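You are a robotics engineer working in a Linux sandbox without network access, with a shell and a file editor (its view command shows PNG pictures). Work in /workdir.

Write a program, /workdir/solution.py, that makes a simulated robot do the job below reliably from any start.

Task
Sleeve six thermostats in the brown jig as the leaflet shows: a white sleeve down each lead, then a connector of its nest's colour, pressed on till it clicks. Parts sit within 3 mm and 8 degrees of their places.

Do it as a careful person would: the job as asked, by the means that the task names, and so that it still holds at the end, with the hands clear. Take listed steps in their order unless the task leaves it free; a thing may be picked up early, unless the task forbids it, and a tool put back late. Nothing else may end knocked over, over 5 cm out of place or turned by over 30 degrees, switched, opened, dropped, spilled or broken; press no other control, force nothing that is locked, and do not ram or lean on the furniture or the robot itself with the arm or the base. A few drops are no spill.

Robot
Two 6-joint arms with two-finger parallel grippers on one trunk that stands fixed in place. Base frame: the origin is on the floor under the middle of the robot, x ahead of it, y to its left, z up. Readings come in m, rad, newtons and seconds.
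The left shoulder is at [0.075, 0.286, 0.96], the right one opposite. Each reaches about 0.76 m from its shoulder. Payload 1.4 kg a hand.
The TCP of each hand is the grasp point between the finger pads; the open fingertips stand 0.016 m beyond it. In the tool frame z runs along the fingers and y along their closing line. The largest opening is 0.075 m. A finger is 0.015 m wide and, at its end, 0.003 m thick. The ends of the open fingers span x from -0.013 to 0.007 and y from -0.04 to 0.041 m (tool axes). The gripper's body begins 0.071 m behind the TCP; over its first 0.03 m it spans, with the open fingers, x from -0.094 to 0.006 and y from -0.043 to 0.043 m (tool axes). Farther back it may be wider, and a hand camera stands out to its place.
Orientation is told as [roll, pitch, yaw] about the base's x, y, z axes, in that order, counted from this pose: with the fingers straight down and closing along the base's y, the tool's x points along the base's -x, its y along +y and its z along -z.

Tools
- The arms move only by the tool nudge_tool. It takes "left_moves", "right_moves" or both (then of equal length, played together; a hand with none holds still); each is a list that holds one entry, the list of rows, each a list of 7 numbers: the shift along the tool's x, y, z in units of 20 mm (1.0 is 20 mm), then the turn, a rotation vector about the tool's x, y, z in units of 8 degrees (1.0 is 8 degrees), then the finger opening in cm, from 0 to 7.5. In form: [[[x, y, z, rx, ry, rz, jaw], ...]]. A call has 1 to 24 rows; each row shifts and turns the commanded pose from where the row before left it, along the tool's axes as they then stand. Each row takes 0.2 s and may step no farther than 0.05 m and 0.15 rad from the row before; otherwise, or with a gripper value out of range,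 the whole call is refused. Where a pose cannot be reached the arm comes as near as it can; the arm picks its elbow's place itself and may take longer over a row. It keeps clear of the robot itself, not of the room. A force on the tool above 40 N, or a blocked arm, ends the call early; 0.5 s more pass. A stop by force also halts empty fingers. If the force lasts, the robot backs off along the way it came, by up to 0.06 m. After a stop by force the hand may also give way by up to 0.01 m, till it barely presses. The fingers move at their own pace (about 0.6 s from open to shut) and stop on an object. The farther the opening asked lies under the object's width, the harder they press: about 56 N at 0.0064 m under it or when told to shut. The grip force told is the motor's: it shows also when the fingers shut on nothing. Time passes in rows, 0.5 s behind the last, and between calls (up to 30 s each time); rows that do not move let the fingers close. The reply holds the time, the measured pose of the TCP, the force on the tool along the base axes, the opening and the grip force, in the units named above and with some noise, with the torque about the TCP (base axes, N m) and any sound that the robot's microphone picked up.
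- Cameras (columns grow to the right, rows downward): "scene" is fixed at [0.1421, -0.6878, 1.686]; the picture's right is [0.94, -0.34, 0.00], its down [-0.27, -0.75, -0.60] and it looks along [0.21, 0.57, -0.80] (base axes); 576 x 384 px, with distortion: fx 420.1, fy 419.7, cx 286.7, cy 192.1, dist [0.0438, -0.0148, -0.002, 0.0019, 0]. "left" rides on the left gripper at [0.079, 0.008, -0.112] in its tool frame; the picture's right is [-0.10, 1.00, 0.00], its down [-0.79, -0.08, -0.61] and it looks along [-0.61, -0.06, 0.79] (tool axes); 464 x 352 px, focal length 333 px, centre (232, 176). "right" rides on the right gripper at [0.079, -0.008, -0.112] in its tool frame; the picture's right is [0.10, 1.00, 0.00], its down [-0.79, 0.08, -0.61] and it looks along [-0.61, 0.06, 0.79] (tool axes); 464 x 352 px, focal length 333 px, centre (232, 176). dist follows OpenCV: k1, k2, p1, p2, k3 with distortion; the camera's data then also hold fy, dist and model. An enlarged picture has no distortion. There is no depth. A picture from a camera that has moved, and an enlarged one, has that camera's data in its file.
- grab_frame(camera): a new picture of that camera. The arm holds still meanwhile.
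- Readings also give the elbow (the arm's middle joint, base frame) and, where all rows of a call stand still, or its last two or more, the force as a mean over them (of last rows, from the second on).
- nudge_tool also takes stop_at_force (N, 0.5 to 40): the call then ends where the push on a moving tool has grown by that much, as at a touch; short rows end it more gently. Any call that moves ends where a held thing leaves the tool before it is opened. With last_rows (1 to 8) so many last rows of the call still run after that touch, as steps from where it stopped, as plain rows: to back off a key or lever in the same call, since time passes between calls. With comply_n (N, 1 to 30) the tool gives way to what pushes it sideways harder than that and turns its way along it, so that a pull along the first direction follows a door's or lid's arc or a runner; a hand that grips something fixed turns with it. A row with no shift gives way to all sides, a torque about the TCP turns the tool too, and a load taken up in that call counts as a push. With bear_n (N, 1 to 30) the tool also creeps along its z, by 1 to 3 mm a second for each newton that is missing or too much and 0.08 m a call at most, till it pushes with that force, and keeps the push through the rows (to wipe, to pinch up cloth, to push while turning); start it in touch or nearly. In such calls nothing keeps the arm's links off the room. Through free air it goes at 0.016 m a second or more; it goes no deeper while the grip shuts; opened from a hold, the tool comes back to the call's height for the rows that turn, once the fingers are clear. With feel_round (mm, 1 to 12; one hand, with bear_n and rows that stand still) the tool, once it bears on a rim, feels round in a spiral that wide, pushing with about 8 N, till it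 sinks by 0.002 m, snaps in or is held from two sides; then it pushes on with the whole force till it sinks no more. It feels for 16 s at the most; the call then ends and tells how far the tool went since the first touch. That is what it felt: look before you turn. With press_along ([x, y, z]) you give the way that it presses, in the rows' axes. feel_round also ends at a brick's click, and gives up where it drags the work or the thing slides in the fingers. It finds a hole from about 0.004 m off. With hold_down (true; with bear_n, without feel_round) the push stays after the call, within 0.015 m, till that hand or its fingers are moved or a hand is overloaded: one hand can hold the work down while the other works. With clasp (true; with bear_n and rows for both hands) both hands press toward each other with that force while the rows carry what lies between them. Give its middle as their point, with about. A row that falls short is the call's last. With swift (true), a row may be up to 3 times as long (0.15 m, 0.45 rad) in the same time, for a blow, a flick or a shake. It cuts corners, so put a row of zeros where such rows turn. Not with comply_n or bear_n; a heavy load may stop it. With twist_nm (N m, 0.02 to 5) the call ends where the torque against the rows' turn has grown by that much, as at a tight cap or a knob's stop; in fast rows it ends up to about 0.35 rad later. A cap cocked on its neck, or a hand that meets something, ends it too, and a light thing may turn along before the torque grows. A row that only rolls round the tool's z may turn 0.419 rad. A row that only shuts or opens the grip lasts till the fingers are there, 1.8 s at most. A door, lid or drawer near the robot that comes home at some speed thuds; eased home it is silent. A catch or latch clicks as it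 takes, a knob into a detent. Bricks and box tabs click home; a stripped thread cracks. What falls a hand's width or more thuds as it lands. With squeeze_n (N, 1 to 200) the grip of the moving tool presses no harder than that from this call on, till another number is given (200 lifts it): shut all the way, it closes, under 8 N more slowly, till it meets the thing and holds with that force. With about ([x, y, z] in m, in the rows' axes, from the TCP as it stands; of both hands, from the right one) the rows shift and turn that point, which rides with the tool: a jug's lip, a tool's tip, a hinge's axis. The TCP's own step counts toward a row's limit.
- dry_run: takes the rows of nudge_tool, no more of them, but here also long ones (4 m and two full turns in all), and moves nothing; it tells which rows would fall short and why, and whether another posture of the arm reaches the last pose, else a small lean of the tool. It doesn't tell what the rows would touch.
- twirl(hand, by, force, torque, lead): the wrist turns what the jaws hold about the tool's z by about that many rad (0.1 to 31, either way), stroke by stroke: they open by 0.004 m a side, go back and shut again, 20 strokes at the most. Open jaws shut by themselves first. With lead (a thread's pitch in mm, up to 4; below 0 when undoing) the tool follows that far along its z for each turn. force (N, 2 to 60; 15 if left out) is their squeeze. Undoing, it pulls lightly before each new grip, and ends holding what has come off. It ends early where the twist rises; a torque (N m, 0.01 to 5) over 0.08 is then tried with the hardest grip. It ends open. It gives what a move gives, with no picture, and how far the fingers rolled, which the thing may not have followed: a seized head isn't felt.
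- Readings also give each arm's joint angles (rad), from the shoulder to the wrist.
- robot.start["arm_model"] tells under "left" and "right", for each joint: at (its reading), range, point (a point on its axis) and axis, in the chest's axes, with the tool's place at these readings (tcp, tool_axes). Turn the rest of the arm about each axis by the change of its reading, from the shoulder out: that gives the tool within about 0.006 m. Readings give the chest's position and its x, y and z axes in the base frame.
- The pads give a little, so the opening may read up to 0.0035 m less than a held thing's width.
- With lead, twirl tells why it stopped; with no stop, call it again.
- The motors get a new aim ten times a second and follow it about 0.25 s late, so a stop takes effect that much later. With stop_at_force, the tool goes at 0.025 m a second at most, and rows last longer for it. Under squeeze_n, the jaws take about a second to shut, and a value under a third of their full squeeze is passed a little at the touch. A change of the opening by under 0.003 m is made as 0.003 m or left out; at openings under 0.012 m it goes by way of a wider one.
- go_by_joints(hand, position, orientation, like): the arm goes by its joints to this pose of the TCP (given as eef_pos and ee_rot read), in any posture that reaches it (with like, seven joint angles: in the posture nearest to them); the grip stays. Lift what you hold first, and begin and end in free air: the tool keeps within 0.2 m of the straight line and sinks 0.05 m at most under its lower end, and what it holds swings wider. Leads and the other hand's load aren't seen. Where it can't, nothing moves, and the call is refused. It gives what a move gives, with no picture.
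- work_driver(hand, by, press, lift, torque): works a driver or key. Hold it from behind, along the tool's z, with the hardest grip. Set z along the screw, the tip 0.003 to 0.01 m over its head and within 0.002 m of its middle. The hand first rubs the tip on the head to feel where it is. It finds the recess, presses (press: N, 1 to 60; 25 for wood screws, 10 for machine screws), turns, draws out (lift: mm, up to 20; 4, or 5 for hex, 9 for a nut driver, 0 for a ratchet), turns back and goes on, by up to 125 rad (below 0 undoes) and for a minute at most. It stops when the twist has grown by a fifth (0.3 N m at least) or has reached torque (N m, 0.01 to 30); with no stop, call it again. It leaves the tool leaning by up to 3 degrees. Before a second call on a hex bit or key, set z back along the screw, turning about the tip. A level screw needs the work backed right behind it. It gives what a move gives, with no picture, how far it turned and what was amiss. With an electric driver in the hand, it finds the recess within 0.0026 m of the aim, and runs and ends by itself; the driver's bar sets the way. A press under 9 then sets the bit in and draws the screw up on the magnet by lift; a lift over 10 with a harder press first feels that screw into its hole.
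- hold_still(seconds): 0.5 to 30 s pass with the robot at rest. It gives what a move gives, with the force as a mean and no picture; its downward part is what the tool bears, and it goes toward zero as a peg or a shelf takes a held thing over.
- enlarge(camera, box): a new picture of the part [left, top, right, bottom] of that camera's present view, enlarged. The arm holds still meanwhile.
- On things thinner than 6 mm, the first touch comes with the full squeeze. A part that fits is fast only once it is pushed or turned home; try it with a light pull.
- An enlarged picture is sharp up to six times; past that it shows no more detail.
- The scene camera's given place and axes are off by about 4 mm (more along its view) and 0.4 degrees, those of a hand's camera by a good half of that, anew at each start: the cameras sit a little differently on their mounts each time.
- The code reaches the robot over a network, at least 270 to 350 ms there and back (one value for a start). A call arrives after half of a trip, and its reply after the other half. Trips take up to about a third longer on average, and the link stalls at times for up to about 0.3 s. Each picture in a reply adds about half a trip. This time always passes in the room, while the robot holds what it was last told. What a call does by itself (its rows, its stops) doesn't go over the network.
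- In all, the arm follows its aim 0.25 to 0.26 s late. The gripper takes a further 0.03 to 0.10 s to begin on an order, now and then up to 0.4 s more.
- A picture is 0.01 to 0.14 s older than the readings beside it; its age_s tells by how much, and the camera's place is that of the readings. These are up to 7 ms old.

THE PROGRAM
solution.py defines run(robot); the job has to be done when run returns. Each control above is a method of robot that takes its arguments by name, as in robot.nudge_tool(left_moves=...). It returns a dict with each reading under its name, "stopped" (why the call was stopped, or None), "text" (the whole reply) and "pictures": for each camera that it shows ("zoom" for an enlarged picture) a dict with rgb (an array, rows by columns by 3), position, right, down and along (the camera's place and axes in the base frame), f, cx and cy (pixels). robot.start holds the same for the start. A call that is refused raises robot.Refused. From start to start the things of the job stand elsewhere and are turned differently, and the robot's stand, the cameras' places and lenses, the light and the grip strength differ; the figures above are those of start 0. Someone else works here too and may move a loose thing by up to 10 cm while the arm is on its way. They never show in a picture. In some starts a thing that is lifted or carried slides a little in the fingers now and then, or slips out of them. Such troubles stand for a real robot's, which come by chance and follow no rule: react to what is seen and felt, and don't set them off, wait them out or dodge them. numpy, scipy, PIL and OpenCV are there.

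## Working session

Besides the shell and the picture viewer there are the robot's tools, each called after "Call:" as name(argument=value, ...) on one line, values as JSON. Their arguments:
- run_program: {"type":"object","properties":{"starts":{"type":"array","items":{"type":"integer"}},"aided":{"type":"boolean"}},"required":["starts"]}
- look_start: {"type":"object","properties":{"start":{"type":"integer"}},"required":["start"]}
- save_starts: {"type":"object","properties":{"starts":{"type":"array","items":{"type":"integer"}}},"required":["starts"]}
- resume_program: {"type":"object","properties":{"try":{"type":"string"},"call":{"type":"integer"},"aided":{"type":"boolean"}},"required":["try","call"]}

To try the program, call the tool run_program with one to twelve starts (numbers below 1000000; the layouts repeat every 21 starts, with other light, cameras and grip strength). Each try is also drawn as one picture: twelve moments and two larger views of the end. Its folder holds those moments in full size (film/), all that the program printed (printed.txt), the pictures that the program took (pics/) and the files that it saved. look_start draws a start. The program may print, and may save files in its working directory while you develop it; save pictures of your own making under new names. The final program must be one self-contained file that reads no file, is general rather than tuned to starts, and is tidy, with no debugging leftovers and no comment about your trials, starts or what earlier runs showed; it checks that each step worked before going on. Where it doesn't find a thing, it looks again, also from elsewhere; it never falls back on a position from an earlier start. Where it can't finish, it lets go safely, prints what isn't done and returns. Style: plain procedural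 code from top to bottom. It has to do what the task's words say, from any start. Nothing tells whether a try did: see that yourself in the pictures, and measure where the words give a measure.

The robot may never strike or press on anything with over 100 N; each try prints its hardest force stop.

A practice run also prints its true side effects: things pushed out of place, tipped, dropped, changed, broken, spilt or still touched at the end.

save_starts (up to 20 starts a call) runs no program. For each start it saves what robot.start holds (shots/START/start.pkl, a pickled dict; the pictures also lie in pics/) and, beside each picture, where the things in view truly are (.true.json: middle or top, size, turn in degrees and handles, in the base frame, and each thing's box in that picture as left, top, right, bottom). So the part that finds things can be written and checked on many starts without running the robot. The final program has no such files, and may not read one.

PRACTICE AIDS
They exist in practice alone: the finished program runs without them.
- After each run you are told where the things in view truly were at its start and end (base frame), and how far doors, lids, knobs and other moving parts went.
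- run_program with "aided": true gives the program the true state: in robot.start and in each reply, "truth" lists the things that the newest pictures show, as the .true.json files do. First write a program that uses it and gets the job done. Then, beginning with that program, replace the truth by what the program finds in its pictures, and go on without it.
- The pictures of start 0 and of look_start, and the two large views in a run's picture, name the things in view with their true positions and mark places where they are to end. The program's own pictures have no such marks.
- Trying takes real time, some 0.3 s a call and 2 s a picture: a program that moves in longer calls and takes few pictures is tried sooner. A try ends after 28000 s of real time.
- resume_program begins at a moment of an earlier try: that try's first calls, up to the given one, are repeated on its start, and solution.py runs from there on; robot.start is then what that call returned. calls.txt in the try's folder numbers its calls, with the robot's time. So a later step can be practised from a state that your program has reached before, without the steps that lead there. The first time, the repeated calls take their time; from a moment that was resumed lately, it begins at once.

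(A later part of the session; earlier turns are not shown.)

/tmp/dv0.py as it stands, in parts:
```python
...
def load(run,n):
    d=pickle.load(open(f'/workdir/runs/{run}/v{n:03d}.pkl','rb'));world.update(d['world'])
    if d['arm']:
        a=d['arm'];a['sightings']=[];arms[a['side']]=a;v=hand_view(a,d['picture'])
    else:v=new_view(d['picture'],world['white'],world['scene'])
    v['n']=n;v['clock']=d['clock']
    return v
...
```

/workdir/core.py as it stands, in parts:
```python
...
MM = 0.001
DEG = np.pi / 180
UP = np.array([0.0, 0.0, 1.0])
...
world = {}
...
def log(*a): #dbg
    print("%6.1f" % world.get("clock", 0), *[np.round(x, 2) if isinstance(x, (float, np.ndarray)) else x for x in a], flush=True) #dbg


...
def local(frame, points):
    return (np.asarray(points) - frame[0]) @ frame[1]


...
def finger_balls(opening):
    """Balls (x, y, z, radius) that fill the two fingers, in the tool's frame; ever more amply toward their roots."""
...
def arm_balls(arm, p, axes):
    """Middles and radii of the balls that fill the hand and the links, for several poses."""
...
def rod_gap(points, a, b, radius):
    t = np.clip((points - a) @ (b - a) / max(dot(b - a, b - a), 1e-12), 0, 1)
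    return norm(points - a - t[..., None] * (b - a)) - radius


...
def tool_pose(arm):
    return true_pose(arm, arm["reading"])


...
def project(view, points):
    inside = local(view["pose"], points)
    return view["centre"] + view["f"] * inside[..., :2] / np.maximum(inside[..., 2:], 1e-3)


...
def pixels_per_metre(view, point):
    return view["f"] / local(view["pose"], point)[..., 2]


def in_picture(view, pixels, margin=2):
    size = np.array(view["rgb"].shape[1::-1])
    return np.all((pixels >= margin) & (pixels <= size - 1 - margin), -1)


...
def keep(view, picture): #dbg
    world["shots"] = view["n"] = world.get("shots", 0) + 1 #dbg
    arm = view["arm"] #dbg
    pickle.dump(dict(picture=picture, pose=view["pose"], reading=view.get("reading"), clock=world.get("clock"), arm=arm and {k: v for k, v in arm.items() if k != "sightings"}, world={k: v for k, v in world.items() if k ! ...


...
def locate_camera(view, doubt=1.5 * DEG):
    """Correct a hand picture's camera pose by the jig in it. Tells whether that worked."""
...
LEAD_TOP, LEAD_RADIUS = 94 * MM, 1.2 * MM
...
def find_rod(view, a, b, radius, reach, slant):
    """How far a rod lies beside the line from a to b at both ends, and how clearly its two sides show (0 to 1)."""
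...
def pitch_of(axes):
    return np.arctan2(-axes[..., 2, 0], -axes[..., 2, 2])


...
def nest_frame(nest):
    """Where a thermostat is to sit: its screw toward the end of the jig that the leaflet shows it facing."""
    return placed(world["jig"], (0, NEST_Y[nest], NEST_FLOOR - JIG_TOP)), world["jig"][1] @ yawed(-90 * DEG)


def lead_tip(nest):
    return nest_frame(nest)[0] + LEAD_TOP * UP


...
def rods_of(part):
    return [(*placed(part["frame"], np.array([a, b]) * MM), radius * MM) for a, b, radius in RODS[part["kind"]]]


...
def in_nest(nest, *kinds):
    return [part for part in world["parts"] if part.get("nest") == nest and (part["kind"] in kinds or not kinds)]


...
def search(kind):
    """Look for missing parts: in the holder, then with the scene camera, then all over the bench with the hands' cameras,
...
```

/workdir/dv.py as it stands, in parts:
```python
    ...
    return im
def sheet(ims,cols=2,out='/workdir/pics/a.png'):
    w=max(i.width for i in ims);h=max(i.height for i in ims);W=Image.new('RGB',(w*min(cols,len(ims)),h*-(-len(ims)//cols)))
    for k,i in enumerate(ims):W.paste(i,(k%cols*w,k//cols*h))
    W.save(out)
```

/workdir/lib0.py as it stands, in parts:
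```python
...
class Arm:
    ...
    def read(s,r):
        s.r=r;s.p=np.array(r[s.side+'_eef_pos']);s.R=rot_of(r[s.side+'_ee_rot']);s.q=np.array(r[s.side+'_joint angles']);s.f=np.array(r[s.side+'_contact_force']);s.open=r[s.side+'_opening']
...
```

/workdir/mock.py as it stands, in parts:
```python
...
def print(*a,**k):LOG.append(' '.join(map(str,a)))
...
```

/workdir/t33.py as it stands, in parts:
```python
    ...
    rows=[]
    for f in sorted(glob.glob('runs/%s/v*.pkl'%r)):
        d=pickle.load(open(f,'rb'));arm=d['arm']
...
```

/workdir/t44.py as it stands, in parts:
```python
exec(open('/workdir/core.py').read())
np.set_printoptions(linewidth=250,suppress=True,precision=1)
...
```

```bash
cd /workdir && awk '$1+0>=560 && $1+0<=1312' runs/048_start4207/log.txt | grep -E "TAKE|FIT|ASIDE|AMISS|LOST|SEARCH|STRAY|TROUBLE|STOPPED|TEXT|CHECKPOINT|gone|held up|off goal|verify|seated" | cut -c1-150; cat ms.py; cat > t45.py <<'E'
exec(open('/workdir/core.py').read())
import sys,glob
from PIL import Image,ImageDraw
R='runs/%s/'%sys.argv[1].replace('_','_start');nest=int(sys.argv[2]);lo,hi=map(int,sys.argv[3:5])
tiles=[]
for n in range(lo,hi):
    try:v=pickle.load(open(R+'v%03d.pkl'%n,'rb'))
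    except Exception:continue
    world.update(v['world'])
    c=nest_frame(nest)[0]+0.045*UP
    if local(v['pose'],c)[2]<0.05:continue
    px=project(v,c)
    if not in_picture(v,px,0):continue
    s=pixels_per_metre(v,c)*0.07
    im=Image.fromarray(v['rgb'].clip(0,255).astype('uint8'))
    t=im.transform((260,260),Image.EXTENT,(px[0]-s,px[1]-s,px[0]+s,px[1]+s),Image.BICUBIC)
    d=ImageDraw.Draw(t);d.text((2,2),'%d t=%.0f'%(n,v['world']['clock']),fill=(255,255,0))
    q=(project(v,np.array([nest_frame(nest)[0]+9*MM*UP,lead_tip(nest)]))-px+s)/(2*s)*260
    for x,y in q:d.ellipse((x-2,y-2,x+2,y+2),outline=(0,255,0))
    tiles.append(t)
W=7;M=Image.new('RGB',(260*W,260*((len(tiles)+W-1)//W)))
for i,t in enumerate(tiles):M.paste(t,(260*(i%W),260*(i//W)))
M.save('pics/a.png');print(len(tiles))
E
python3 t45.py 048_4207 4 110 198
```

```text
 567.7 seated? [0.38 0.32 1.14] [-0.24  0.32 -0.14]
 578.7   verify thermostat 101 [ 1.28 -0.15  0.  ] 0.02 0.92 None
 594.6 TAKE thermostat yellow right cost 0.08 pitch 25.0 grip [ 0.  0. 35.] 22.4
 612.4 FIT thermostat 4 0.0 25.2
 649.9 seated? [0.62 0.65 1.2 ] [-0.19  0.29 -0.39]
 659.9   verify thermostat 111 [1.41 0.22 0.  ] -0.39 0.93 None
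 680.5 TAKE thermostat yellow right cost 2.05 pitch 32.5 grip [ 0.  0. 47.] 22.4
 698.4 FIT thermostat 1 1.16 32.26
 747.2 seated? [-0.15  0.39  0.69] [0.53 0.1  0.49]
 757.2   verify thermostat 125 [-0.28  0.99  0.  ] 0.89 0.91 None
 778.0 TAKE thermostat yellow right cost 0.91 pitch 47.5 grip [ 0.  0. 35.] 22.4
 798.5 ASIDE thermostat [529.05 -50.65 740.  ]
 831.1 TAKE thermostat yellow right cost 1.85 pitch -12.5 grip [ 0.  0. 35.] 22.4
 856.5 FIT thermostat 5 0.37 -12.66
 867.5    TEXT nudge_tool ['stopped in row 6 (right hand): the held thing left the tool; the commanded pose is now the measured one']
 869.5 STOPPED right stopped in row 6 (right hand): the held thing left the tool; the commanded pose is now the measured one [-0.7 -0.1  2.1]
 869.5 TROUBLE in fit: a part slipped out of the right hand
 869.5 TROUBLE: a part slipped out of the right hand
 869.5 LOST over its nest thermostat [ 296.01 -397.19  803.7 ]
 875.0   verify thermostat 138 [0. 0. 0.] 0.0 0.0 None
 884.0   verify thermostat 140 [0. 0. 0.] 0.0 0.0 None
 891.1   verify thermostat 142 [0. 0. 0.] 0.0 0.0 None
 891.1 AMISS thermostat 5 [None, None, None]
 896.4 gone thermostat yellow [ 297.84 -398.56  756.  ]
 896.4 TROUBLE: a thermostat is no longer where it was
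 901.5 TAKE thermostat yellow right cost 0.66 pitch 25.0 grip [ 0.  0. 35.] 22.4
 922.1 FIT thermostat 5 0.62 25.2
 978.0 seated? [0.46 3.22 5.35] [ 1.25 -0.55 -8.66]
 978.0 TROUBLE in fit: the thermostat did not go into its nest
 983.2 FIT thermostat 5 1.02 25.2
1002.1 seated? [0.26 0.71 1.12] [0.95 0.1  0.77]
1011.9   verify thermostat 159 [0.65 1.2  0.  ] -0.2 0.92 None
1011.9 CHECKPOINT sleeve
1019.9 TAKE sleeve None right cost 0.61 pitch 25.0 grip [ 0.  0. 55.] 25.0
1036.3 FIT sleeve 1 0.35 25.16
1112.5   verify sleeve 170 0.91 0.64
1117.4 TAKE sleeve None right cost 0.65 pitch 25.0 grip [ 0.  0. 55.] 25.0
1138.0 FIT sleeve 2 0.35 25.05
1198.3   verify sleeve 181 0.92 0.43
1203.6 TAKE sleeve None right cost 0.48 pitch 25.0 grip [ 0.  0. 55.] 25.0
1219.8 FIT sleeve 3 0.33 25.17
1272.7   verify sleeve 192 0.92 0.43
1277.6 TAKE sleeve None right cost 0.53 pitch 25.0 grip [ 0.  0. 55.] 25.0
1299.3 FIT sleeve 4 0.35 25.08
# ms.py cols scale run:n run:a-b ...
import sys
exec(open('/workdir/dv.py').read())
cols=int(sys.argv[1]);sc=float(sys.argv[2]);ims=[]
for w in sys.argv[3:]:
    if ':' in w:r,w=w.split(':');r=r.replace('_','_start')
    a,b=(w.split('-')+[w])[:2]
    for k in range(int(a),int(b)+1):
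        v=load(r,k);ims.append(draw(v,scale=sc*464/v['rgb'].shape[1],flip=bool(v['arm']),gain=float(np.clip(110/np.percentile(v['grey'],70),1,2)),text='%s %d %s t=%.0f'%(r[-2:],k,v['arm']['side'] if v['arm'] else 'scene',v['clock'])))
sheet(ims,cols)Traceback (most recent call last):
  File "/workdir/t45.py", line 12, in <module>
    px=project(v,c)
  File "<string>", line 559, in project
KeyError: 'centre'
```

View /workdir/pics/a.png

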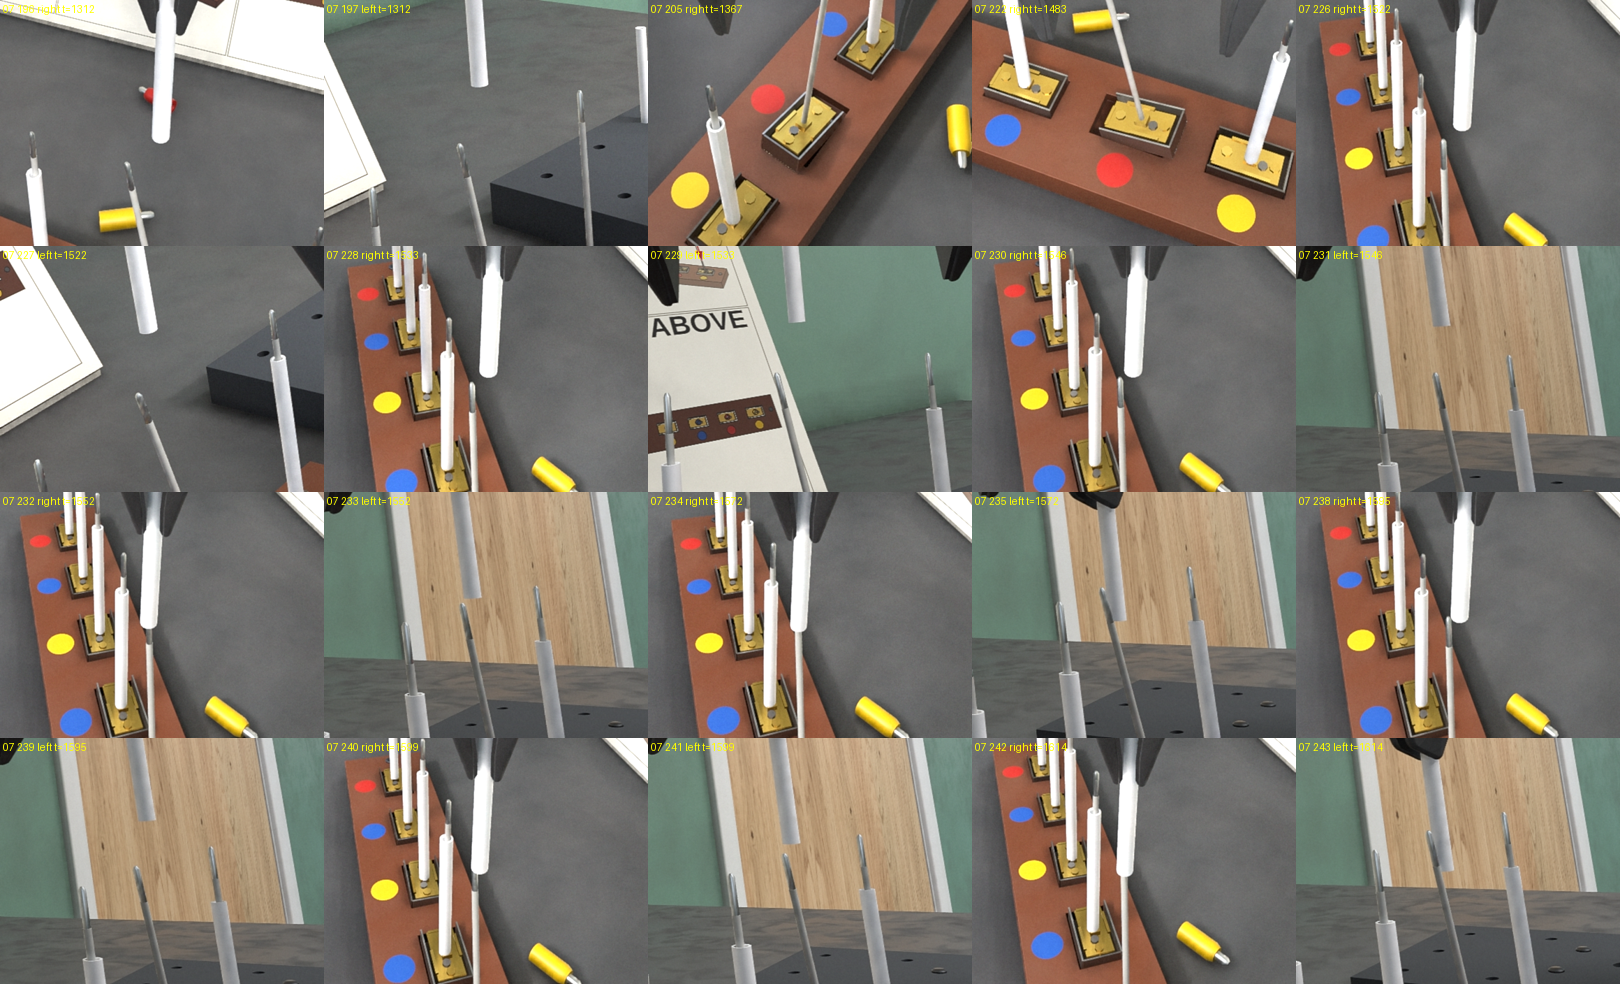

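```bash
cd /workdir && cat dv.py | head -30; sed -i "s#^exec(open('/workdir/core.py').read())#exec(open('/workdir/dv.py').read())#; s#try:v=pickle.load(open(R+'v%03d.pkl'%n,'rb'))#try:v=load(R[5:-1],n)#; /world.update(v\['world'\])/d; s#v\['world'\]\['clock'\]#v['clock']#" t45.py && python3 t45.py 048_4207 4 110 198
```

```text
exec(open('/workdir/core.py').read())
from PIL import Image,ImageDraw
np.set_printoptions(linewidth=250,suppress=True,precision=2)
def load(run,n):
    d=pickle.load(open(f'/workdir/runs/{run}/v{n:03d}.pkl','rb'));world.update(d['world'])
    if d['arm']:
        a=d['arm'];a['sightings']=[];arms[a['side']]=a;v=hand_view(a,d['picture'])
    else:v=new_view(d['picture'],world['white'],world['scene'])
    v['n']=n;v['clock']=d['clock']
    return v
def draw(v,pts=(),lines=(),scale=2,flip=False,gain=1.0,text=None):
    im=Image.fromarray(np.clip(v['rgb']*gain,0,255).astype(np.uint8));im=im.resize((int(im.width*scale),int(im.height*scale)),Image.BICUBIC);d=ImageDraw.Draw(im)
    for P,c in pts:
        P=np.asarray(P);px=project(v,P) if P.shape[-1]==3 else P
        for u,w in (px.reshape(-1,2)+0.5)*scale-0.5:d.ellipse([u-1.2,w-1.2,u+1.2,w+1.2],fill=c)
    for P,c in lines:
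        P=np.asarray(P);px=project(v,P) if P.shape[-1]==3 else P
        d.line([tuple(q) for q in (px+0.5)*scale-0.5],fill=c)
    if flip:im=im.rotate(180)
    ImageDraw.Draw(im).text((3,3),str(text if text is not None else v.get('n','')),fill=(255,255,0))
    return im
def sheet(ims,cols=2,out='/workdir/pics/a.png'):
    w=max(i.width for i in ims);h=max(i.height for i in ims);W=Image.new('RGB',(w*min(cols,len(ims)),h*-(-len(ims)//cols)))
    for k,i in enumerate(ims):W.paste(i,(k%cols*w,k//cols*h))
    W.save(out)
25
```

View /workdir/pics/a.png

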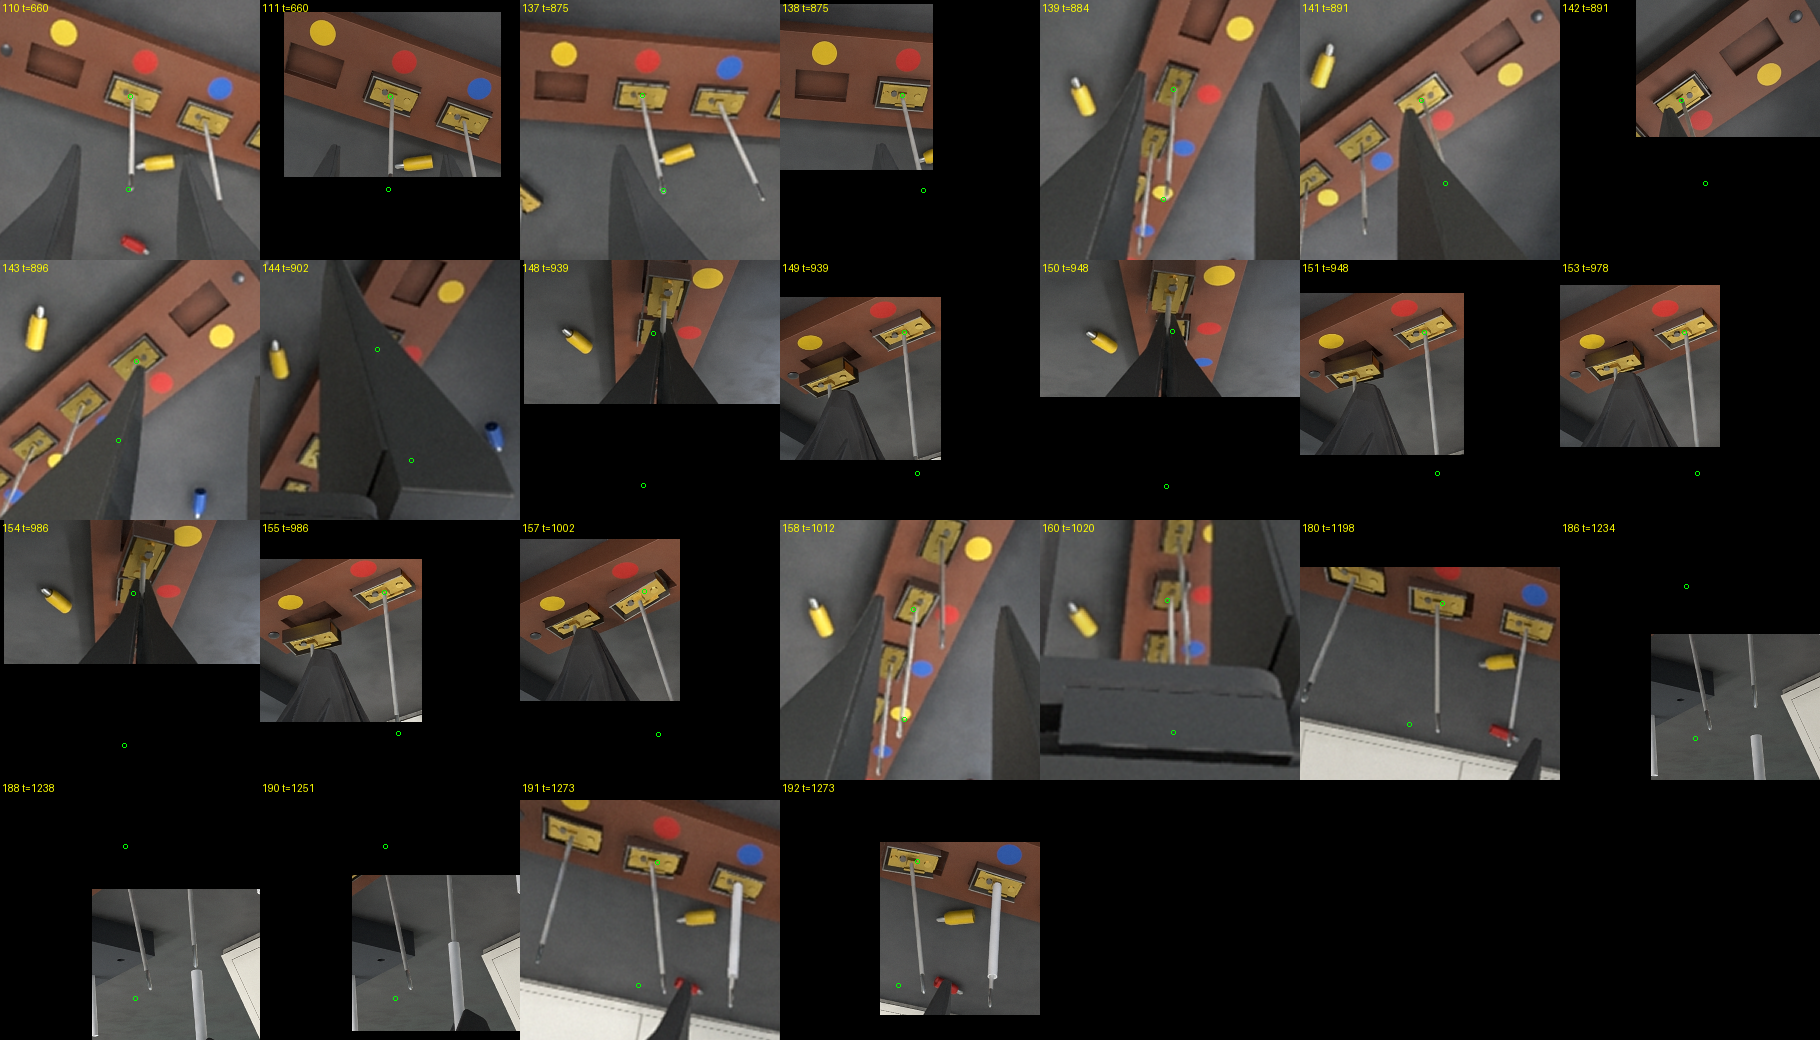

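```bash
cd /workdir && awk '$1+0>=901 && $1+0<=1003' runs/048_start4207/log.txt | cut -c1-150; cat > t46.py <<'E'
exec(open('/workdir/dv.py').read())
for n in (148,150,152,154,156):
    v=load('048_start4207',n);a=v['arm'];p,ax=tool_pose(a)
    part=[q for q in world['parts'] if q.get('held')][0]
    th=in_nest(4)[0]
    f=finger_balls(0.003);tips=p+f[:,:3]@ax.T;m,r=arm_balls(a,p[None],ax[None])
    g1=rod_gap(tips,*rods_of(th)[0])-f[:,3];g2=rod_gap(m[0],*rods_of(th)[0])-r
    print(n,a['side'],'tcp',local(world['jig'],p)/MM,'pitch',pitch_of(ax)/DEG,'grip',part['grip'][0]/MM,'finger gap %.1f'%(g1.min()/MM),f[g1.argmin()]/MM,'body gap %.1f'%(g2.min()/MM),g2.argmin(),'lead tip in tool',local((p,ax),lead_tip(4))/MM)
E
python3 t46.py
```

```text
 901.5   either [145] thermostat [0.81 0.92] [0.81 0.92]
 901.5 examined thermostat yellow [ 352.67 -482.02  747.  ] 179.88 1.0 0.92
 901.5 TAKE thermostat yellow right cost 0.66 pitch 25.0 grip [ 0.  0. 35.] 22.4
 901.5   hover 0.0
 913.6   either [146] thermostat [0.85 0.73] [0.85 0.73]
 913.6   line up 146 [ 0.8  -0.96  0.9 ] 0.85
 919.7 shut thermostat 0.6
 922.1   held 147 [0.12 0.45 0.19] 0.87
 922.1 FIT thermostat 5 0.62 25.2
 939.4   thermostat [148, 149] [-1.41 -1.16  0.5 ] [-1.36  1.28  6.47] 0.74
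 947.9   thermostat [150, 151] [ 0.42 -0.29  0.63] [ 2.31 -2.8  -7.99] 0.8
 956.1    lower [0.48 0.66 7.03] 1.16 [-1.  -0.8  1. ]
 957.4    lower [-0.19  0.95  5.65] 1.26 [-0.1  0.4  2.4]
 958.6    lower [-0.29  0.86  5.15] 2.26 [-3.   2.   7.3]
 959.8    lower [-0.31  0.63  4.46] 3.06 [-3.   0.7 12.6]
 967.7    lower [-0.86  1.96  4.86] 1.8 [-3.3  0.5  5.2]
 968.9    lower [-0.86  2.04  4.36] 2.8 [-3.3  1.1 11.7]
 976.8    lower [-0.71  2.1   4.36] 1.8 [-2.9  2.2  9.4]
 978.0   thermostat [152, 153] [0.92 1.26 0.35] [ 1.06 -0.99 -8.02] 0.79
 978.0 seated? [0.46 3.22 5.35] [ 1.25 -0.55 -8.66]
 978.0 TROUBLE in fit: the thermostat did not go into its nest
 983.2 FIT thermostat 5 1.02 25.2
 985.9   thermostat [154, 155] [-0.13  0.31  1.53] [ 2.62 -2.49 -9.25] 0.8
 993.4    lower [-0.57  0.66  6.76] 1.51 [-0.7  1.8  1.8]
 994.7    lower [0.09 0.57 5.36] 1.61 [-0.2  0.1  1.9]
 995.9    lower [-0.05  0.57  4.14] 1.91 [-0.2 -0.5  1.9]
 997.1    lower [-0.33  0.77  2.75] 2.01 [-0.6  0.2  2.5]
 998.4    lower [-0.3   0.84  0.86] 1.61 [-1.6  0.7  1.5]
 999.6    lower [-0.37  0.88  0.46] 2.71 [-0.8  0.9  4.9]
1000.8    lower [-0.28  0.78 -0.01] 3.71 [-3.1  1.6 10. ]
1002.1   thermostat [156, 157] [ 0.22 -0.38  0.52] [ 0.66 -0.45  0.33] 0.81
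1002.1 seated? [0.26 0.71 1.12] [0.95 0.1  0.77]
148 right tcp [  -0.74 -119.65   42.44] pitch 25.135150708069464 grip [14.74  0.42 31.21] finger gap 5.7 [-51.06  -8.6  -34.    10.29] body gap 44.4 9 lead tip in tool [-62.88  -1.93 -21.92]
150 right tcp [   1.69 -118.77   37.48] pitch 27.239314371196258 grip [16.16  0.65 29.99] finger gap 4.1 [-51.06   8.6  -34.    10.29] body gap 41.5 10 lead tip in tool [-64.78   6.58 -24.58]
152 right tcp [  -1.45 -116.2    33.38] pitch 23.324469352061765 grip [15.75  0.17 29.49] finger gap -0.3 [-51.06  -8.6  -34.    10.29] body gap 32.9 9 lead tip in tool [-62.57  -2.19 -33.61]
154 right tcp [  -0.3  -119.18   42.49] pitch 25.126680924712293 grip [14.74  0.42 31.21] finger gap 5.7 [-51.06  -8.6  -34.    10.29] body gap 44.4 9 lead tip in tool [-62.46  -1.01 -22.08]
156 right tcp [  -0.02 -117.28   28.69] pitch 21.52397719005353 grip [13.96  0.72 29.89] finger gap -7.2 [-62.33  -9.98 -46.    12.3 ] body gap 26.3 9 lead tip in tool [-63.6   -7.47 -39.84]
```

```bash
cd /workdir && cat > t47.py <<'E'
exec(open('/workdir/dv.py').read())
import glob,re,sys
rows=[]
for d in sorted(glob.glob('runs/048_*')+glob.glob('runs/045_*')):
    lines=open(d+'/log.txt').read().splitlines();pend=[]
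    for l in lines:
        m=re.search(r'verify thermostat (\d+) .*\] (\S+) (\S+) ',l)
        if m:pend.append((int(m.group(1)),float(m.group(3)),l[8:]))
        m=re.search(r'(VERIFIED|AMISS) thermostat (\d)',l)
        if m:
            for n,q,l0 in pend:
                if q<0.5:continue
                v=load(d[5:],n);locate_camera(v,1*DEG);foot=nest_frame(int(m.group(2)))[0]
                lo,hi,c=find_rod(v,foot+14*MM*UP,foot+64*MM*UP,LEAD_RADIUS,6*MM,8*MM)
                rows.append((abs(hi-lo)/MM,lo/MM,c,d[5:],n,l0))
            pend=[]
A=np.array([r[:3] for r in rows]);print(len(A),'lean pct',np.percentile(A[:,0],[50,90,99]),'clear pct',np.percentile(A[:,2],[1,5,50]))
for r in sorted(rows,reverse=True)[:10]:print('%.1f %.1f %.2f'%r[:3],*r[3:])
print('unclear');
for r in sorted(rows,key=lambda r:r[2])[:5]:print('%.1f %.1f %.2f'%r[:3],*r[3:])
E
python3 t47.py 2>&1 | grep -v "locat\|camera" | tail -22
```

```text
150 lean pct [0.15 0.4  2.65] clear pct [0.79 0.83 0.89]
7.9 -2.2 0.88 048_start4207 222  verify thermostat 222 [-0.62 -2.71  0.  ] 4.72 0.9 None
4.6 1.6 0.83 048_start4207 205  verify thermostat 205 [-1.64  0.13  0.  ] -5.02 0.86 None
0.6 -0.2 0.88 045_start3009 88  verify thermostat 88 [0.21 0.45 0.  ] 1.3 0.89 None
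0.5 0.2 0.89 048_start4210 107  verify thermostat 107 [ 0.58 -0.77  0.  ] 1.68 0.9 None
0.5 0.0 0.86 045_start3012 121  verify thermostat 121 [ 0.46 -0.42  0.  ] -0.13 0.89 None
0.5 0.4 0.86 048_start4218 104  verify thermostat 104 [ 0.66 -0.99  0.  ] 1.52 0.85 None
0.5 -0.1 0.89 045_start3012 96  verify thermostat 96 [ 0.02 -0.08  0.  ] 3.67 0.89 None
0.5 -0.2 0.89 048_start4203 78  verify thermostat 78 [ 0.16 -0.26  0.  ] -0.81 0.89 None
0.5 0.1 0.87 045_start3014 104  verify thermostat 104 [0.79 0.48 0.  ] -1.16 0.93 None
0.5 -0.0 0.87 048_start4201 104  verify thermostat 104 [ 0.31 -0.4   0.  ] -1.03 0.87 None
unclear
0.1 0.5 0.71 045_start3010 111  verify thermostat 111 [-0.06  0.74  0.  ] 1.07 0.92 None
0.1 0.0 0.78 045_start3010 67  verify thermostat 67 [0.51 0.76 0.  ] -0.75 0.92 None
0.2 -0.3 0.80 048_start4214 68  verify thermostat 68 [ 0.83 -0.24  0.  ] -1.47 0.93 None
0.1 -0.0 0.80 045_start3010 77  verify thermostat 77 [0.69 0.88 0.  ] -0.67 0.91 None
0.4 -0.0 0.81 048_start4220 74  verify thermostat 74 [-0.05 -0.99  0.  ] 1.58 0.91 None
```

```bash
cd /workdir && awk '$1+0>=1705 && $1+0<=1950' runs/048_start4207/log.txt | grep -v streaks | cut -c1-170; grep -n "def examine_rod" -B2 -A50 src/63_strays.py | cut -d- -f2- | cut -c1-190
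```

```text
1710.4     rod sleeve [ 398.39 -368.35  749.33  388.96 -366.99  761.2 ] [ 83.57  50.78   0.65   1.01   5.8    5.6  119.61]
1710.4     rod sleeve [ 366.05 -357.91  759.16  428.58 -378.09  743.08] [ 0.86 -1.65  0.65  1.01  5.8   5.6   3.01]
1710.4 STRAY [ 366.4  -358.99  759.    429.13 -376.61  745.  ] ('sleeve', array([ 367., -358.,  759.,  428., -378.,  743.]))
1728.9     rod sleeve [ 397.77 -368.67  749.44  394.61 -367.09  757.74] [ 89.69  56.98   0.53   0.1    5.6    6.   129.76]
1728.9     rod sleeve [ 428.74 -378.3   742.01  366.69 -358.49  758.32] [ 1.61 -1.15  0.53  0.1   5.6   6.    2.95]
1728.9 examined rod sleeve [ 367.22 -358.66  758.18  428.21 -378.13  742.15]
1741.9     rod sleeve [ 366.14 -358.17  759.41  428.68 -378.23  742.56] [ 0.34 -1.81  0.12  0.33  6.    5.6   2.28]
1741.9     rod sleeve [ 395.21 -367.93  753.52  392.96 -366.51  756.85] [ 86.87  61.73   0.12   0.33   6.     5.6  130.22]
1741.9 examined rod sleeve [ 366.97 -358.44  759.19  427.85 -377.96  742.78]
1741.9 TAKE sleeve None right cost 2.43 pitch -15.0 grip [-0.   10.99 21.65] 16.0
1741.9   hover 5.0
1751.5   line up 277 [0.15 0.44 0.02] 0.87088
1756.9    lower [-0.25 -0.54  4.17] 2.24 [-4.2 -0.3  2.1]
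1758.2    lower [-1.15 -0.23  3.47] 3.04 [-2.2  0.   2.6]
1759.4    lower [ 0.53 -0.54  0.07] 1.14 [-2.7 -0.2  1.2]
1760.6 shut sleeve 4.2
1763.0 ASIDE sleeve [ 279.73 -108.36  745.5 ]
1774.8    lower [ 0.08 -0.08  4.5 ] 0.71 [-0.6  1.   2.2]
1776.0    lower [ 0.09 -0.08  3.2 ] 1.41 [-0.8  0.4  1.9]
1777.2    lower [-0.3  -0.31  1.81] 2.01 [-0.5 -1.6  8.1]
1778.5    lower [-0.88  0.38  1.53] 3.61 [-2.2 -2.4 15.2]
1797.0     rod sleeve [ 303.16 -149.81  738.39  300.53 -150.5   752.66] [ 80.87  51.47   2.83   2.64   5.4    5.   118.54]
1797.0     rod sleeve [ 285.31 -120.65  744.78  318.42 -179.17  744.53] [ 1.18 -1.24  2.83  2.64  5.4   5.    4.07]
1797.0 examined rod sleeve [ 284.71 -120.5   742.5   317.25 -177.92  742.5 ]
1797.0 TAKE sleeve None right cost 4.13 pitch -22.5 grip [-0.01 15.08 37.97] 16.0
1797.0   hover 5.0
1812.0   line up 282 [0.66 0.37 0.03] 0.15
1812.0 TROUBLE: the sleeve is not between the fingers
1819.8 TROUBLE: a sleeve does not show where it should
1828.7 TROUBLE: a sleeve does not show where it should
1828.7 SEARCH sleeve
1856.1 recount [0.23 0.21 0.19 0.23 0.2  0.2  0.33 0.22 0.27 0.21 0.21 0.27 0.24 0.17 0.   0.23 0.18 0.18]
1879.7     rod sleeve [ 218.48 -201.18  739.96  217.34 -198.67  746.5 ] [ 91.66  58.89   4.05   1.08   5.6    6.2  134.42]
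1879.7     rod sleeve [ 236.07 -229.45  740.9   200.91 -172.42  740.86] [ 1.36 -1.    4.05  1.08  5.6   6.2   3.9 ]
1879.7 STRAY [ 237.64 -227.1   745.    202.54 -169.74  745.  ] ('sleeve', array([ 201., -172.,  742.,  236., -228.,  742.]))
1896.1     rod sleeve [ 217.94 -193.02  733.15  219.63 -209.23  752.95] [ 74.25  40.36   0.16   0.38   5.6    4.2  102.67]
1896.1     rod sleeve [ 200.9  -171.67  742.19  236.18 -229.09  742.76] [ 2.55 -1.39  0.16  0.38  5.6   4.2   4.11]
1896.1 examined rod sleeve [ 201.11 -172.44  742.5   236.01 -228.45  742.5 ]
1911.8     rod sleeve [ 235.85 -230.37  743.64  200.81 -173.24  743.79] [ 0.42 -1.02  0.95  0.23  5.4   5.2   1.79]
1911.8     rod sleeve [ 218.18 -202.13  743.69  221.64 -210.13  751.42] [ 84.59  54.36   0.95   0.23   5.4    5.2  122.99]
1911.8 examined rod sleeve [ 201.43 -172.93  742.5   235.87 -229.23  742.5 ]
1911.8 TAKE sleeve None right cost 2.96 pitch -15.0 grip [ 3.45 16.3  36.36] 16.0
1911.8   hover 5.0
1922.4   line up 314 [-0.82 -0.5   0.15] 0.89
1927.9    lower [0.12 0.27 3.57] 0.99 [-1.3  0.   1.5]
1929.1    lower [-0.26  0.57  3.37] 2.29 [-0.9 -0.4  7.3]
1930.3    lower [-0.34  0.58  3.18] 3.59 [ 0.2 -0.9 10.4]
1930.3   touch [-0.03  0.93  3.56]
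1934.0 shut sleeve 0.0
1935.3 TROUBLE: the fingers did not close on the sleeve
1940.5 TROUBLE: a sleeve does not show where it should
1940.5    TEXT nudge_tool ['heard: thud']
1949.4 TROUBLE: a sleeve does not show where it should
1949.4 SEARCH sleeve


176:def examine_rod(arm, part):
    """Find exactly how a sleeve or a thermostat lies that has fallen. A sleeve is taken the other way round each time."""
    found = find_rod_near(arm, pale_ends(part), part, sights_to_avoid(part))
    note_sight(part, camera_of(arm))
    if found is None or found["kind"] != part["kind"]:
        doubt_part(part, "does not show where it should")
    part.update(frame=found["frame"], unseen=0, examined=arm["side"])
    if part["kind"] == "sleeve" and not stands(part) and int(part.get("fails", 0)) % 3 == 2:
        part["frame"] = reversed_frame(part)
    log("examined rod", part["kind"], pale_ends(part).ravel() * 1000) #dbg


def follow_streaks(views, kind, checked):
    """Look into the pale streaks of some pictures while a part of this kind is missing or a bit of brass may be a fallen one."""
    strays = sum((strays_in(view) for view in views), [])
    for stray in sorted(strays, key=lambda one: abs(norm(one["ends"][1] - one["ends"][0]) - 75 * MM))[:8]:
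        ends = stray["ends"]
        brass = [part for part in loose(*KINDS) if part.get("colour") == "yellow" and shows_colour(part)
                 and norm(flat(ends - middle_of(part))).min() < 20 * MM]
        new = (all(norm(ends.mean(0) - place) > 20 * MM for place in checked)
               and not any(is_streak_of(stray["view"], stray["pixels"], part) for part in world["parts"]))
        if new and (lacking(kind) or brass and kind == "thermostat"):
            checked.append(ends.mean(0))
            arm = best_eye(ends.mean(0))
            found = find_rod_near(arm, ends)
            log("STRAY", ends.ravel() * 1000, found and (found["kind"], (pale_ends(found).ravel() * 1000).round())) #dbg
            if found:
                for part in loose(*KINDS):
                    if found["kind"] == "thermostat" and part.get("colour") == "yellow" and norm(middle_of(part) - middle_of(found)) < 16 * MM:
                        forget(part)
                take_in(found)
```

```bash
cd /workdir && awk '$1+0>=2837 && $1+0<=2860 || $1+0>=3088 && $1+0<=3231' runs/048_start4207/log.txt | cut -c1-140 | awk '!/ lower /{if(l)print l; l=""; print} / lower /{l=$0}'; echo; awk '$1+0>=1790 && $1+0<=1819 || $1+0>=1945 && $1+0<=2030' runs/048_start4211/log.txt | cut -c1-140 | awk '!/ lower /{if(l)print l; l=""; print} / lower /{l=$0}' | head -50; echo;  awk '$1+0>=2225 && $1+0<=2300' runs/048_start4220/log.txt | cut -c1-140 | awk '!/ lower /{if(l)print l; l=""; print} / lower /{l=$0}' | head -30
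```

```text
2837.0   either [491] connector [0.89 0.93] [0.89 1.04]
2837.0 examined connector yellow [ 151.15 -545.96  744.5 ] -58.02 -0.0 0.93
2837.0 TAKE connector yellow right cost 3.47 pitch -7.5 grip [14.36  3.05 20.7 ] 14.0
2837.0   hover 24.0
2846.6   either [494] connector [0.98 0.93] [1.13 0.93]
2846.6   line up 494 [1.7  1.03 0.44] 0.98
2858.4    lower [ 0.77  0.13 17.33] 3.63 [-0.2  0.4  9.3]
2858.4   touch [-5.43  2.46 18.33]
2859.6 TROUBLE: the fingers came down on something over the connector
3088.6   either [521] connector [0.94 0.97] [0.94 1.12]
3088.6 examined connector yellow [ 150.8 -545.3  744.5] -57.84 -0.0 0.97
3088.6 TAKE connector yellow right cost 4.99 pitch -37.5 grip [14.07  2.99 23.41] 14.0
3088.6   hover 24.0
3097.2   either [524] connector [0.98 0.95] [1.05 0.95]
3097.2   line up 524 [1.71 1.03 0.42] 0.98
3106.6    lower [ 0.06  0.4  19.8 ] 6.07 [-0.4  0.8  6.8]
3106.6   touch [-2.13 -3.72 20.8 ]
3107.8 TROUBLE: the fingers came down on something over the connector
3125.7   either [526] connector [0.87 0.92] [0.87 1.04]
3125.7 examined connector yellow [ 151.2  -546.27  744.5 ] -57.85 -0.0 0.92
3125.7 TAKE connector yellow right cost 7.42 pitch -37.5 grip [14.07  2.99 23.41] 14.0
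3125.7   hover 24.0
3134.4   either [529] connector [0.98 0.94] [1.05 0.94]
3134.4   line up 529 [1.08 1.77 0.48] 0.98
3154.8    lower [-0.34  0.24  7.34] 6.11 [-2.4  2.7  8. ]
3154.8   touch [-0.92 -1.62  8.34]
3156.1 TROUBLE: the fingers came down on something over the connector
3174.3   either [531] connector [0.94 0.97] [0.94 1.12]
3174.3 examined connector yellow [ 151.12 -545.05  744.5 ] -57.82 -0.0 0.97
3188.8   either [535] connector [0.89 0.93] [0.89 1.04]
3188.8 examined connector yellow [ 151.43 -546.19  744.5 ] -57.75 -0.0 0.93
3188.8 TAKE connector yellow right cost 4.24 pitch -0.0 grip [12.  4. 13.] 37.0
3188.8   hover 24.0
3199.2   either [538] connector [0.93 0.9 ] [1.08 0.9 ]
3199.2   line up 538 [-0.01 -1.07  0.33] 0.93
3223.2    lower [0.18 0.38 2.65] 2.71 [-2.3  2.4 13.3]
3223.2   touch [1.31 0.92 3.65]
3228.2 shut connector 25.5
3230.6   held 539 [ 0.1  -0.37  0.13] 0.92
3230.6 ASIDE connector [ 262.67 -117.34  747.5 ]

1798.3   either [276] connector [0.91 0.9 ] [1.06 0.9 ]
1798.3 examined connector red [  25.84 -540.57  744.5 ] 99.65 0.0 0.91
1798.3 TAKE connector red right cost 0.38 pitch -15.0 grip [-13.01  -0.    12.14] 20.0
1798.3   hover 5.0
1807.5   either [277] connector [0.93 0.92] [1.08 0.94]
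1807.5   line up 277 [ 0.41 -1.07  0.36] 0.93
1817.1    lower [-1.22  0.99  5.6 ] 9.77 [ 0.4 -3.6 18.4]
1817.1   touch [-0.58  1.57  6.6 ]
1818.6 TROUBLE: the fingers came down on something over the connector
1952.3   either [298] connector [0.89 0.87] [1.02 0.89]
1952.3 examined connector red [  22.87 -540.26  744.5 ] 99.5 0.0 0.89
1952.3 TAKE connector red right cost 2.77 pitch -37.5 grip [-12.35  -0.     7.59] 20.0
1952.3   hover 5.0
1963.7   either [299] connector [0.88 0.87] [1.03 0.88]
1963.7   line up 299 [ 3.   -0.92  0.06] 0.88
1968.5   either [300] connector [0.86 0.85] [1.01 0.86]
1968.5   line up 300 [-0.84  0.56  0.  ] 0.86
1970.5   settle held up [  4.33  -6.   -13.34] [-1.6 -1.9 14.8]
1977.0    lower [-0.29  1.02  7.26] 5.5 [-0.6  1.5  5.2]
1977.0   touch [-0.38 -0.28  8.26]
1978.2 TROUBLE: the fingers came down on something over the connector
1985.7   either [302] connector [0.91 0.89] [1.06 0.89]
1985.7 examined connector red [  27.08 -540.84  744.5 ] 100.07 0.0 0.91
1993.3   either [304] connector [0.79 0.75] [0.94 0.76]
1993.3 examined connector red [  25.79 -536.38  744.5 ] 99.93 0.0 0.79
1993.3 TAKE connector red right cost 2.97 pitch -0.0 grip [-12.   0.  13.] 37.0
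1993.3   hover 5.0
2006.3   either [305] connector [0.94 0.92] [1.01 0.92]
2006.3   line up 305 [-2.52 -4.84  2.16] 0.94
2010.9   either [306] connector [0.92 0.9 ] [0.99 0.9 ]
2010.9   line up 306 [-0.84  0.28  0.37] 0.92
2019.3    lower [1.2  0.58 3.33] 3.8 [ 0.   3.5 17.3]
2019.3   touch [1.91 0.58 4.33]
2024.5 shut connector 25.7
2026.9   held 307 [ 0.85 -1.28 -0.36] 0.86
2026.9 ASIDE connector [ 278.25 -147.78  747.5 ]

2225.1   either [294] connector [0.92 0.96] [0.92 1.11]
2225.1 examined connector red [ 655.54 -281.57  744.5 ] -122.5 -0.0 0.96
2225.1 TAKE connector red right cost 1.9 pitch -15.0 grip [13.01 -0.   18.86] 20.0
2225.1   hover 5.0
2238.1   either [295] connector [0.9  0.88] [1.05 0.88]
2238.1   line up 295 [ 8.6   1.66 -1.27] 0.9
2243.0   either [296] connector [0.89 0.87] [1.04 0.87]
2243.0   line up 296 [ 4.69  2.36 -1.13] 0.89
2245.0   settle held up [  4.23  -0.54 -15.11] [-3.3 -5.2 17.9]
2246.5   either [297] connector [0.86 0.85] [1.01 0.85]
2246.5   line up 297 [ 0.35 -0.19  0.02] 0.86
2248.5    TEXT nudge_tool ['right hand out of reach, approached as far as the arm can: row 1 (row 1: joint 6 at its end (1 is at the shoulde
2250.9   settle held up [ 10.78   5.31 -13.89] [-5.3 -6.7 14.2]
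2257.4    lower [-0.74 -0.41 11.33] 10.3 [-4.5 -0.9  6.1]
2257.4   touch [ 0.92  2.34 12.33]
2259.0 TROUBLE: the fingers came down on something over the connector
2268.2   either [299] connector [0.92 0.96] [0.93 1.11]
2268.2 examined connector red [ 656.44 -283.16  744.5 ] -122.86 -0.0 0.96
2268.2 TAKE connector red right cost 4.04 pitch -37.5 grip [12.35  0.   23.41] 20.0
2268.2   hover 5.0
2280.5   either [300] connector [0.97 0.94] [1.12 0.94]
2280.5   line up 300 [-1.63  2.5  -0.01] 0.97
2292.7    lower [0.38 0.12 1.19] 4.56 [-9.  2. 11.]
2292.7   touch [-0.18 -0.13  2.19]
2295.2 shut connector 7.8
2297.7   held 301 [-0.34 -1.31 -0.12] 0.96
2297.7 FIT connector 0 0.65 52.12
```

```bash
cd /workdir && awk '$1+0>=2385 && $1+0<=2530' runs/048_start4212/log.txt | grep -v " lower " | cut -c1-150 | head -50; sed -n '/^def examine(/,/^def recount/p' src/62_survey.py
```

```text
2387.7   verify connector 314 [0.4  0.09 0.52] 0.0 0.89 True
2387.7 VERIFIED connector 0 [np.True_]
2394.0   either [316] connector [0.44 0.52] [0.44 0.67]
2394.0 examined connector yellow [ 587.34 -309.41  744.5 ] -152.54 -0.0 0.52
2394.0 TROUBLE: a connector could not be made out
2397.2   either [318] connector [0.2  0.24] [0.2  0.39]
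2397.2 examined connector yellow [ 587.39 -308.31  744.5 ] -153.14 -0.0 0.24
2397.2 TROUBLE: a connector could not be made out
2402.3   either [320] connector [0.52 0.58] [0.59 0.73]
2402.3 examined connector yellow [ 588.01 -306.73  744.5 ] -153.04 -0.0 0.58
2411.2   either [322] connector [0.49 0.52] [0.52 0.67]
2411.2 examined connector yellow [ 590.68 -311.48  744.5 ] -152.22 -0.0 0.52
2411.2 TROUBLE: a connector could not be made out
2418.8   either [324] connector [0.87 0.96] [0.88 1.11]
2418.8 examined connector yellow [ 588.59 -306.42  744.5 ] -152.24 -0.0 0.96
2427.7   either [326] connector [0.04 0.06] [0.07 0.21]
2427.7 examined connector yellow [ 590.03 -310.47  744.5 ] -153.3 -0.0 0.06
2427.7 TROUBLE: a connector could not be made out
2434.7   either [328] connector [0.74 0.8 ] [0.76 0.95]
2434.7 examined connector yellow [ 589.93 -308.46  744.5 ] -152.73 -0.0 0.8
2434.7 TAKE connector yellow right cost 2.35 pitch 22.5 grip [13.46 -2.   20.47] 20.0
2434.7   hover 5.0
2443.3   either [329] connector [0.93 0.85] [1.08 1.  ]
2443.3   line up 329 [-0.56  1.28  0.29] 0.93
2454.0   touch [-1.74 -1.13  2.54]
2459.0 shut connector 8.2
2461.4   held 330 [-0.34 -0.47 -0.77] 0.89
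2461.4 ASIDE connector [ 376.99 -123.21  747.5 ]
2492.6 gone connector yellow [ 590.68 -311.48  744.5 ]
2492.6 TROUBLE: a connector is no longer where it was
2498.6   either [333] connector [0.95 0.92] [1.1  0.92]
2498.6 examined connector yellow [ 370.35 -115.6   744.5 ] 120.31 0.0 0.95
2498.6 TAKE connector yellow right cost 0.0 pitch -15.0 grip [-13.01  -0.    18.86] 20.0
2498.6   hover 5.0
2508.4   either [334] connector [0.96 0.92] [1.1  0.92]
2508.4   line up 334 [ 1.48  0.68 -0.14] 0.96
2517.9   touch [ 0.42 -0.42  2.71]
2521.7 shut connector 7.8
2524.2   held 335 [-0.38 -0.89 -0.14] 0.92
2524.2 FIT connector 5 0.0 74.52
def examine(arm, part):
    """Find exactly how a loose thermostat or connector lies."""
    view, rough = close_up(arm, part, sights_to_avoid(part))
    views, ways = [view], ON_LEVEL
    sights = [unit(middle_of(rough) - view["pose"][0])]
    if rough["kind"] == "connector" and not stands(rough) and near_a_step(middle_of(rough)):
        second, other = close_up(arm, part, sights)
        sights.append(unit(middle_of(other) - second["pose"][0]))
        squares = [np.eye(3) - np.outer(sight, sight) for sight in sights]
        middle = np.linalg.solve(sum(squares), squares[0] @ view["pose"][0] + squares[1] @ second["pose"][0])
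        on_bench = on_level(view, project(view, middle_of(rough)), TABLE + CONNECTOR_RADIUS)
        if support_under(middle) == JIG_TOP and (middle[2] > TABLE + 9 * MM or box_gap(on_bench, *world["supports"][0]) < -3 * MM):
            views, middle[2] = [view, second], max(middle[2], NEST_FLOOR + CONNECTOR_RADIUS)
            ways = freedom(5 * MM * np.eye(3), 0.2 * rough["frame"][1].T[:2])
        else:
            level = HOLDER_TOP if middle[2] > TABLE + 15 * MM else TABLE
            middle = on_level(view, project(view, middle_of(rough)), level + CONNECTOR_RADIUS)
        rough["frame"] = (rough["frame"][0] + middle - middle_of(rough), rough["frame"][1])
    frame, quality, _ = fit_either_way([unhidden(one, part) for one in views], rough, ways)
    part.update(kind=rough["kind"], frame=frame, detail=pixels_per_metre(view, frame[0]))
    log("examined", part["kind"], part["colour"], middle_of(part) * 1000, heading(frame[1][:, 0 if stands(part) else 2]) / DEG, frame[1][2, 2], quality) #dbg
    if quality < 0.55:
        doubt_part(part, "could not be made out")
    part.update(unseen=0, examined=arm["side"])


def sleeve_in(hole):
    return dict(kind="sleeve", hole=hole, frame=(placed(world["holder"], hole - HOLE_DEPTH * UP), world["holder"][1]))


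def recount_sleeves():
```

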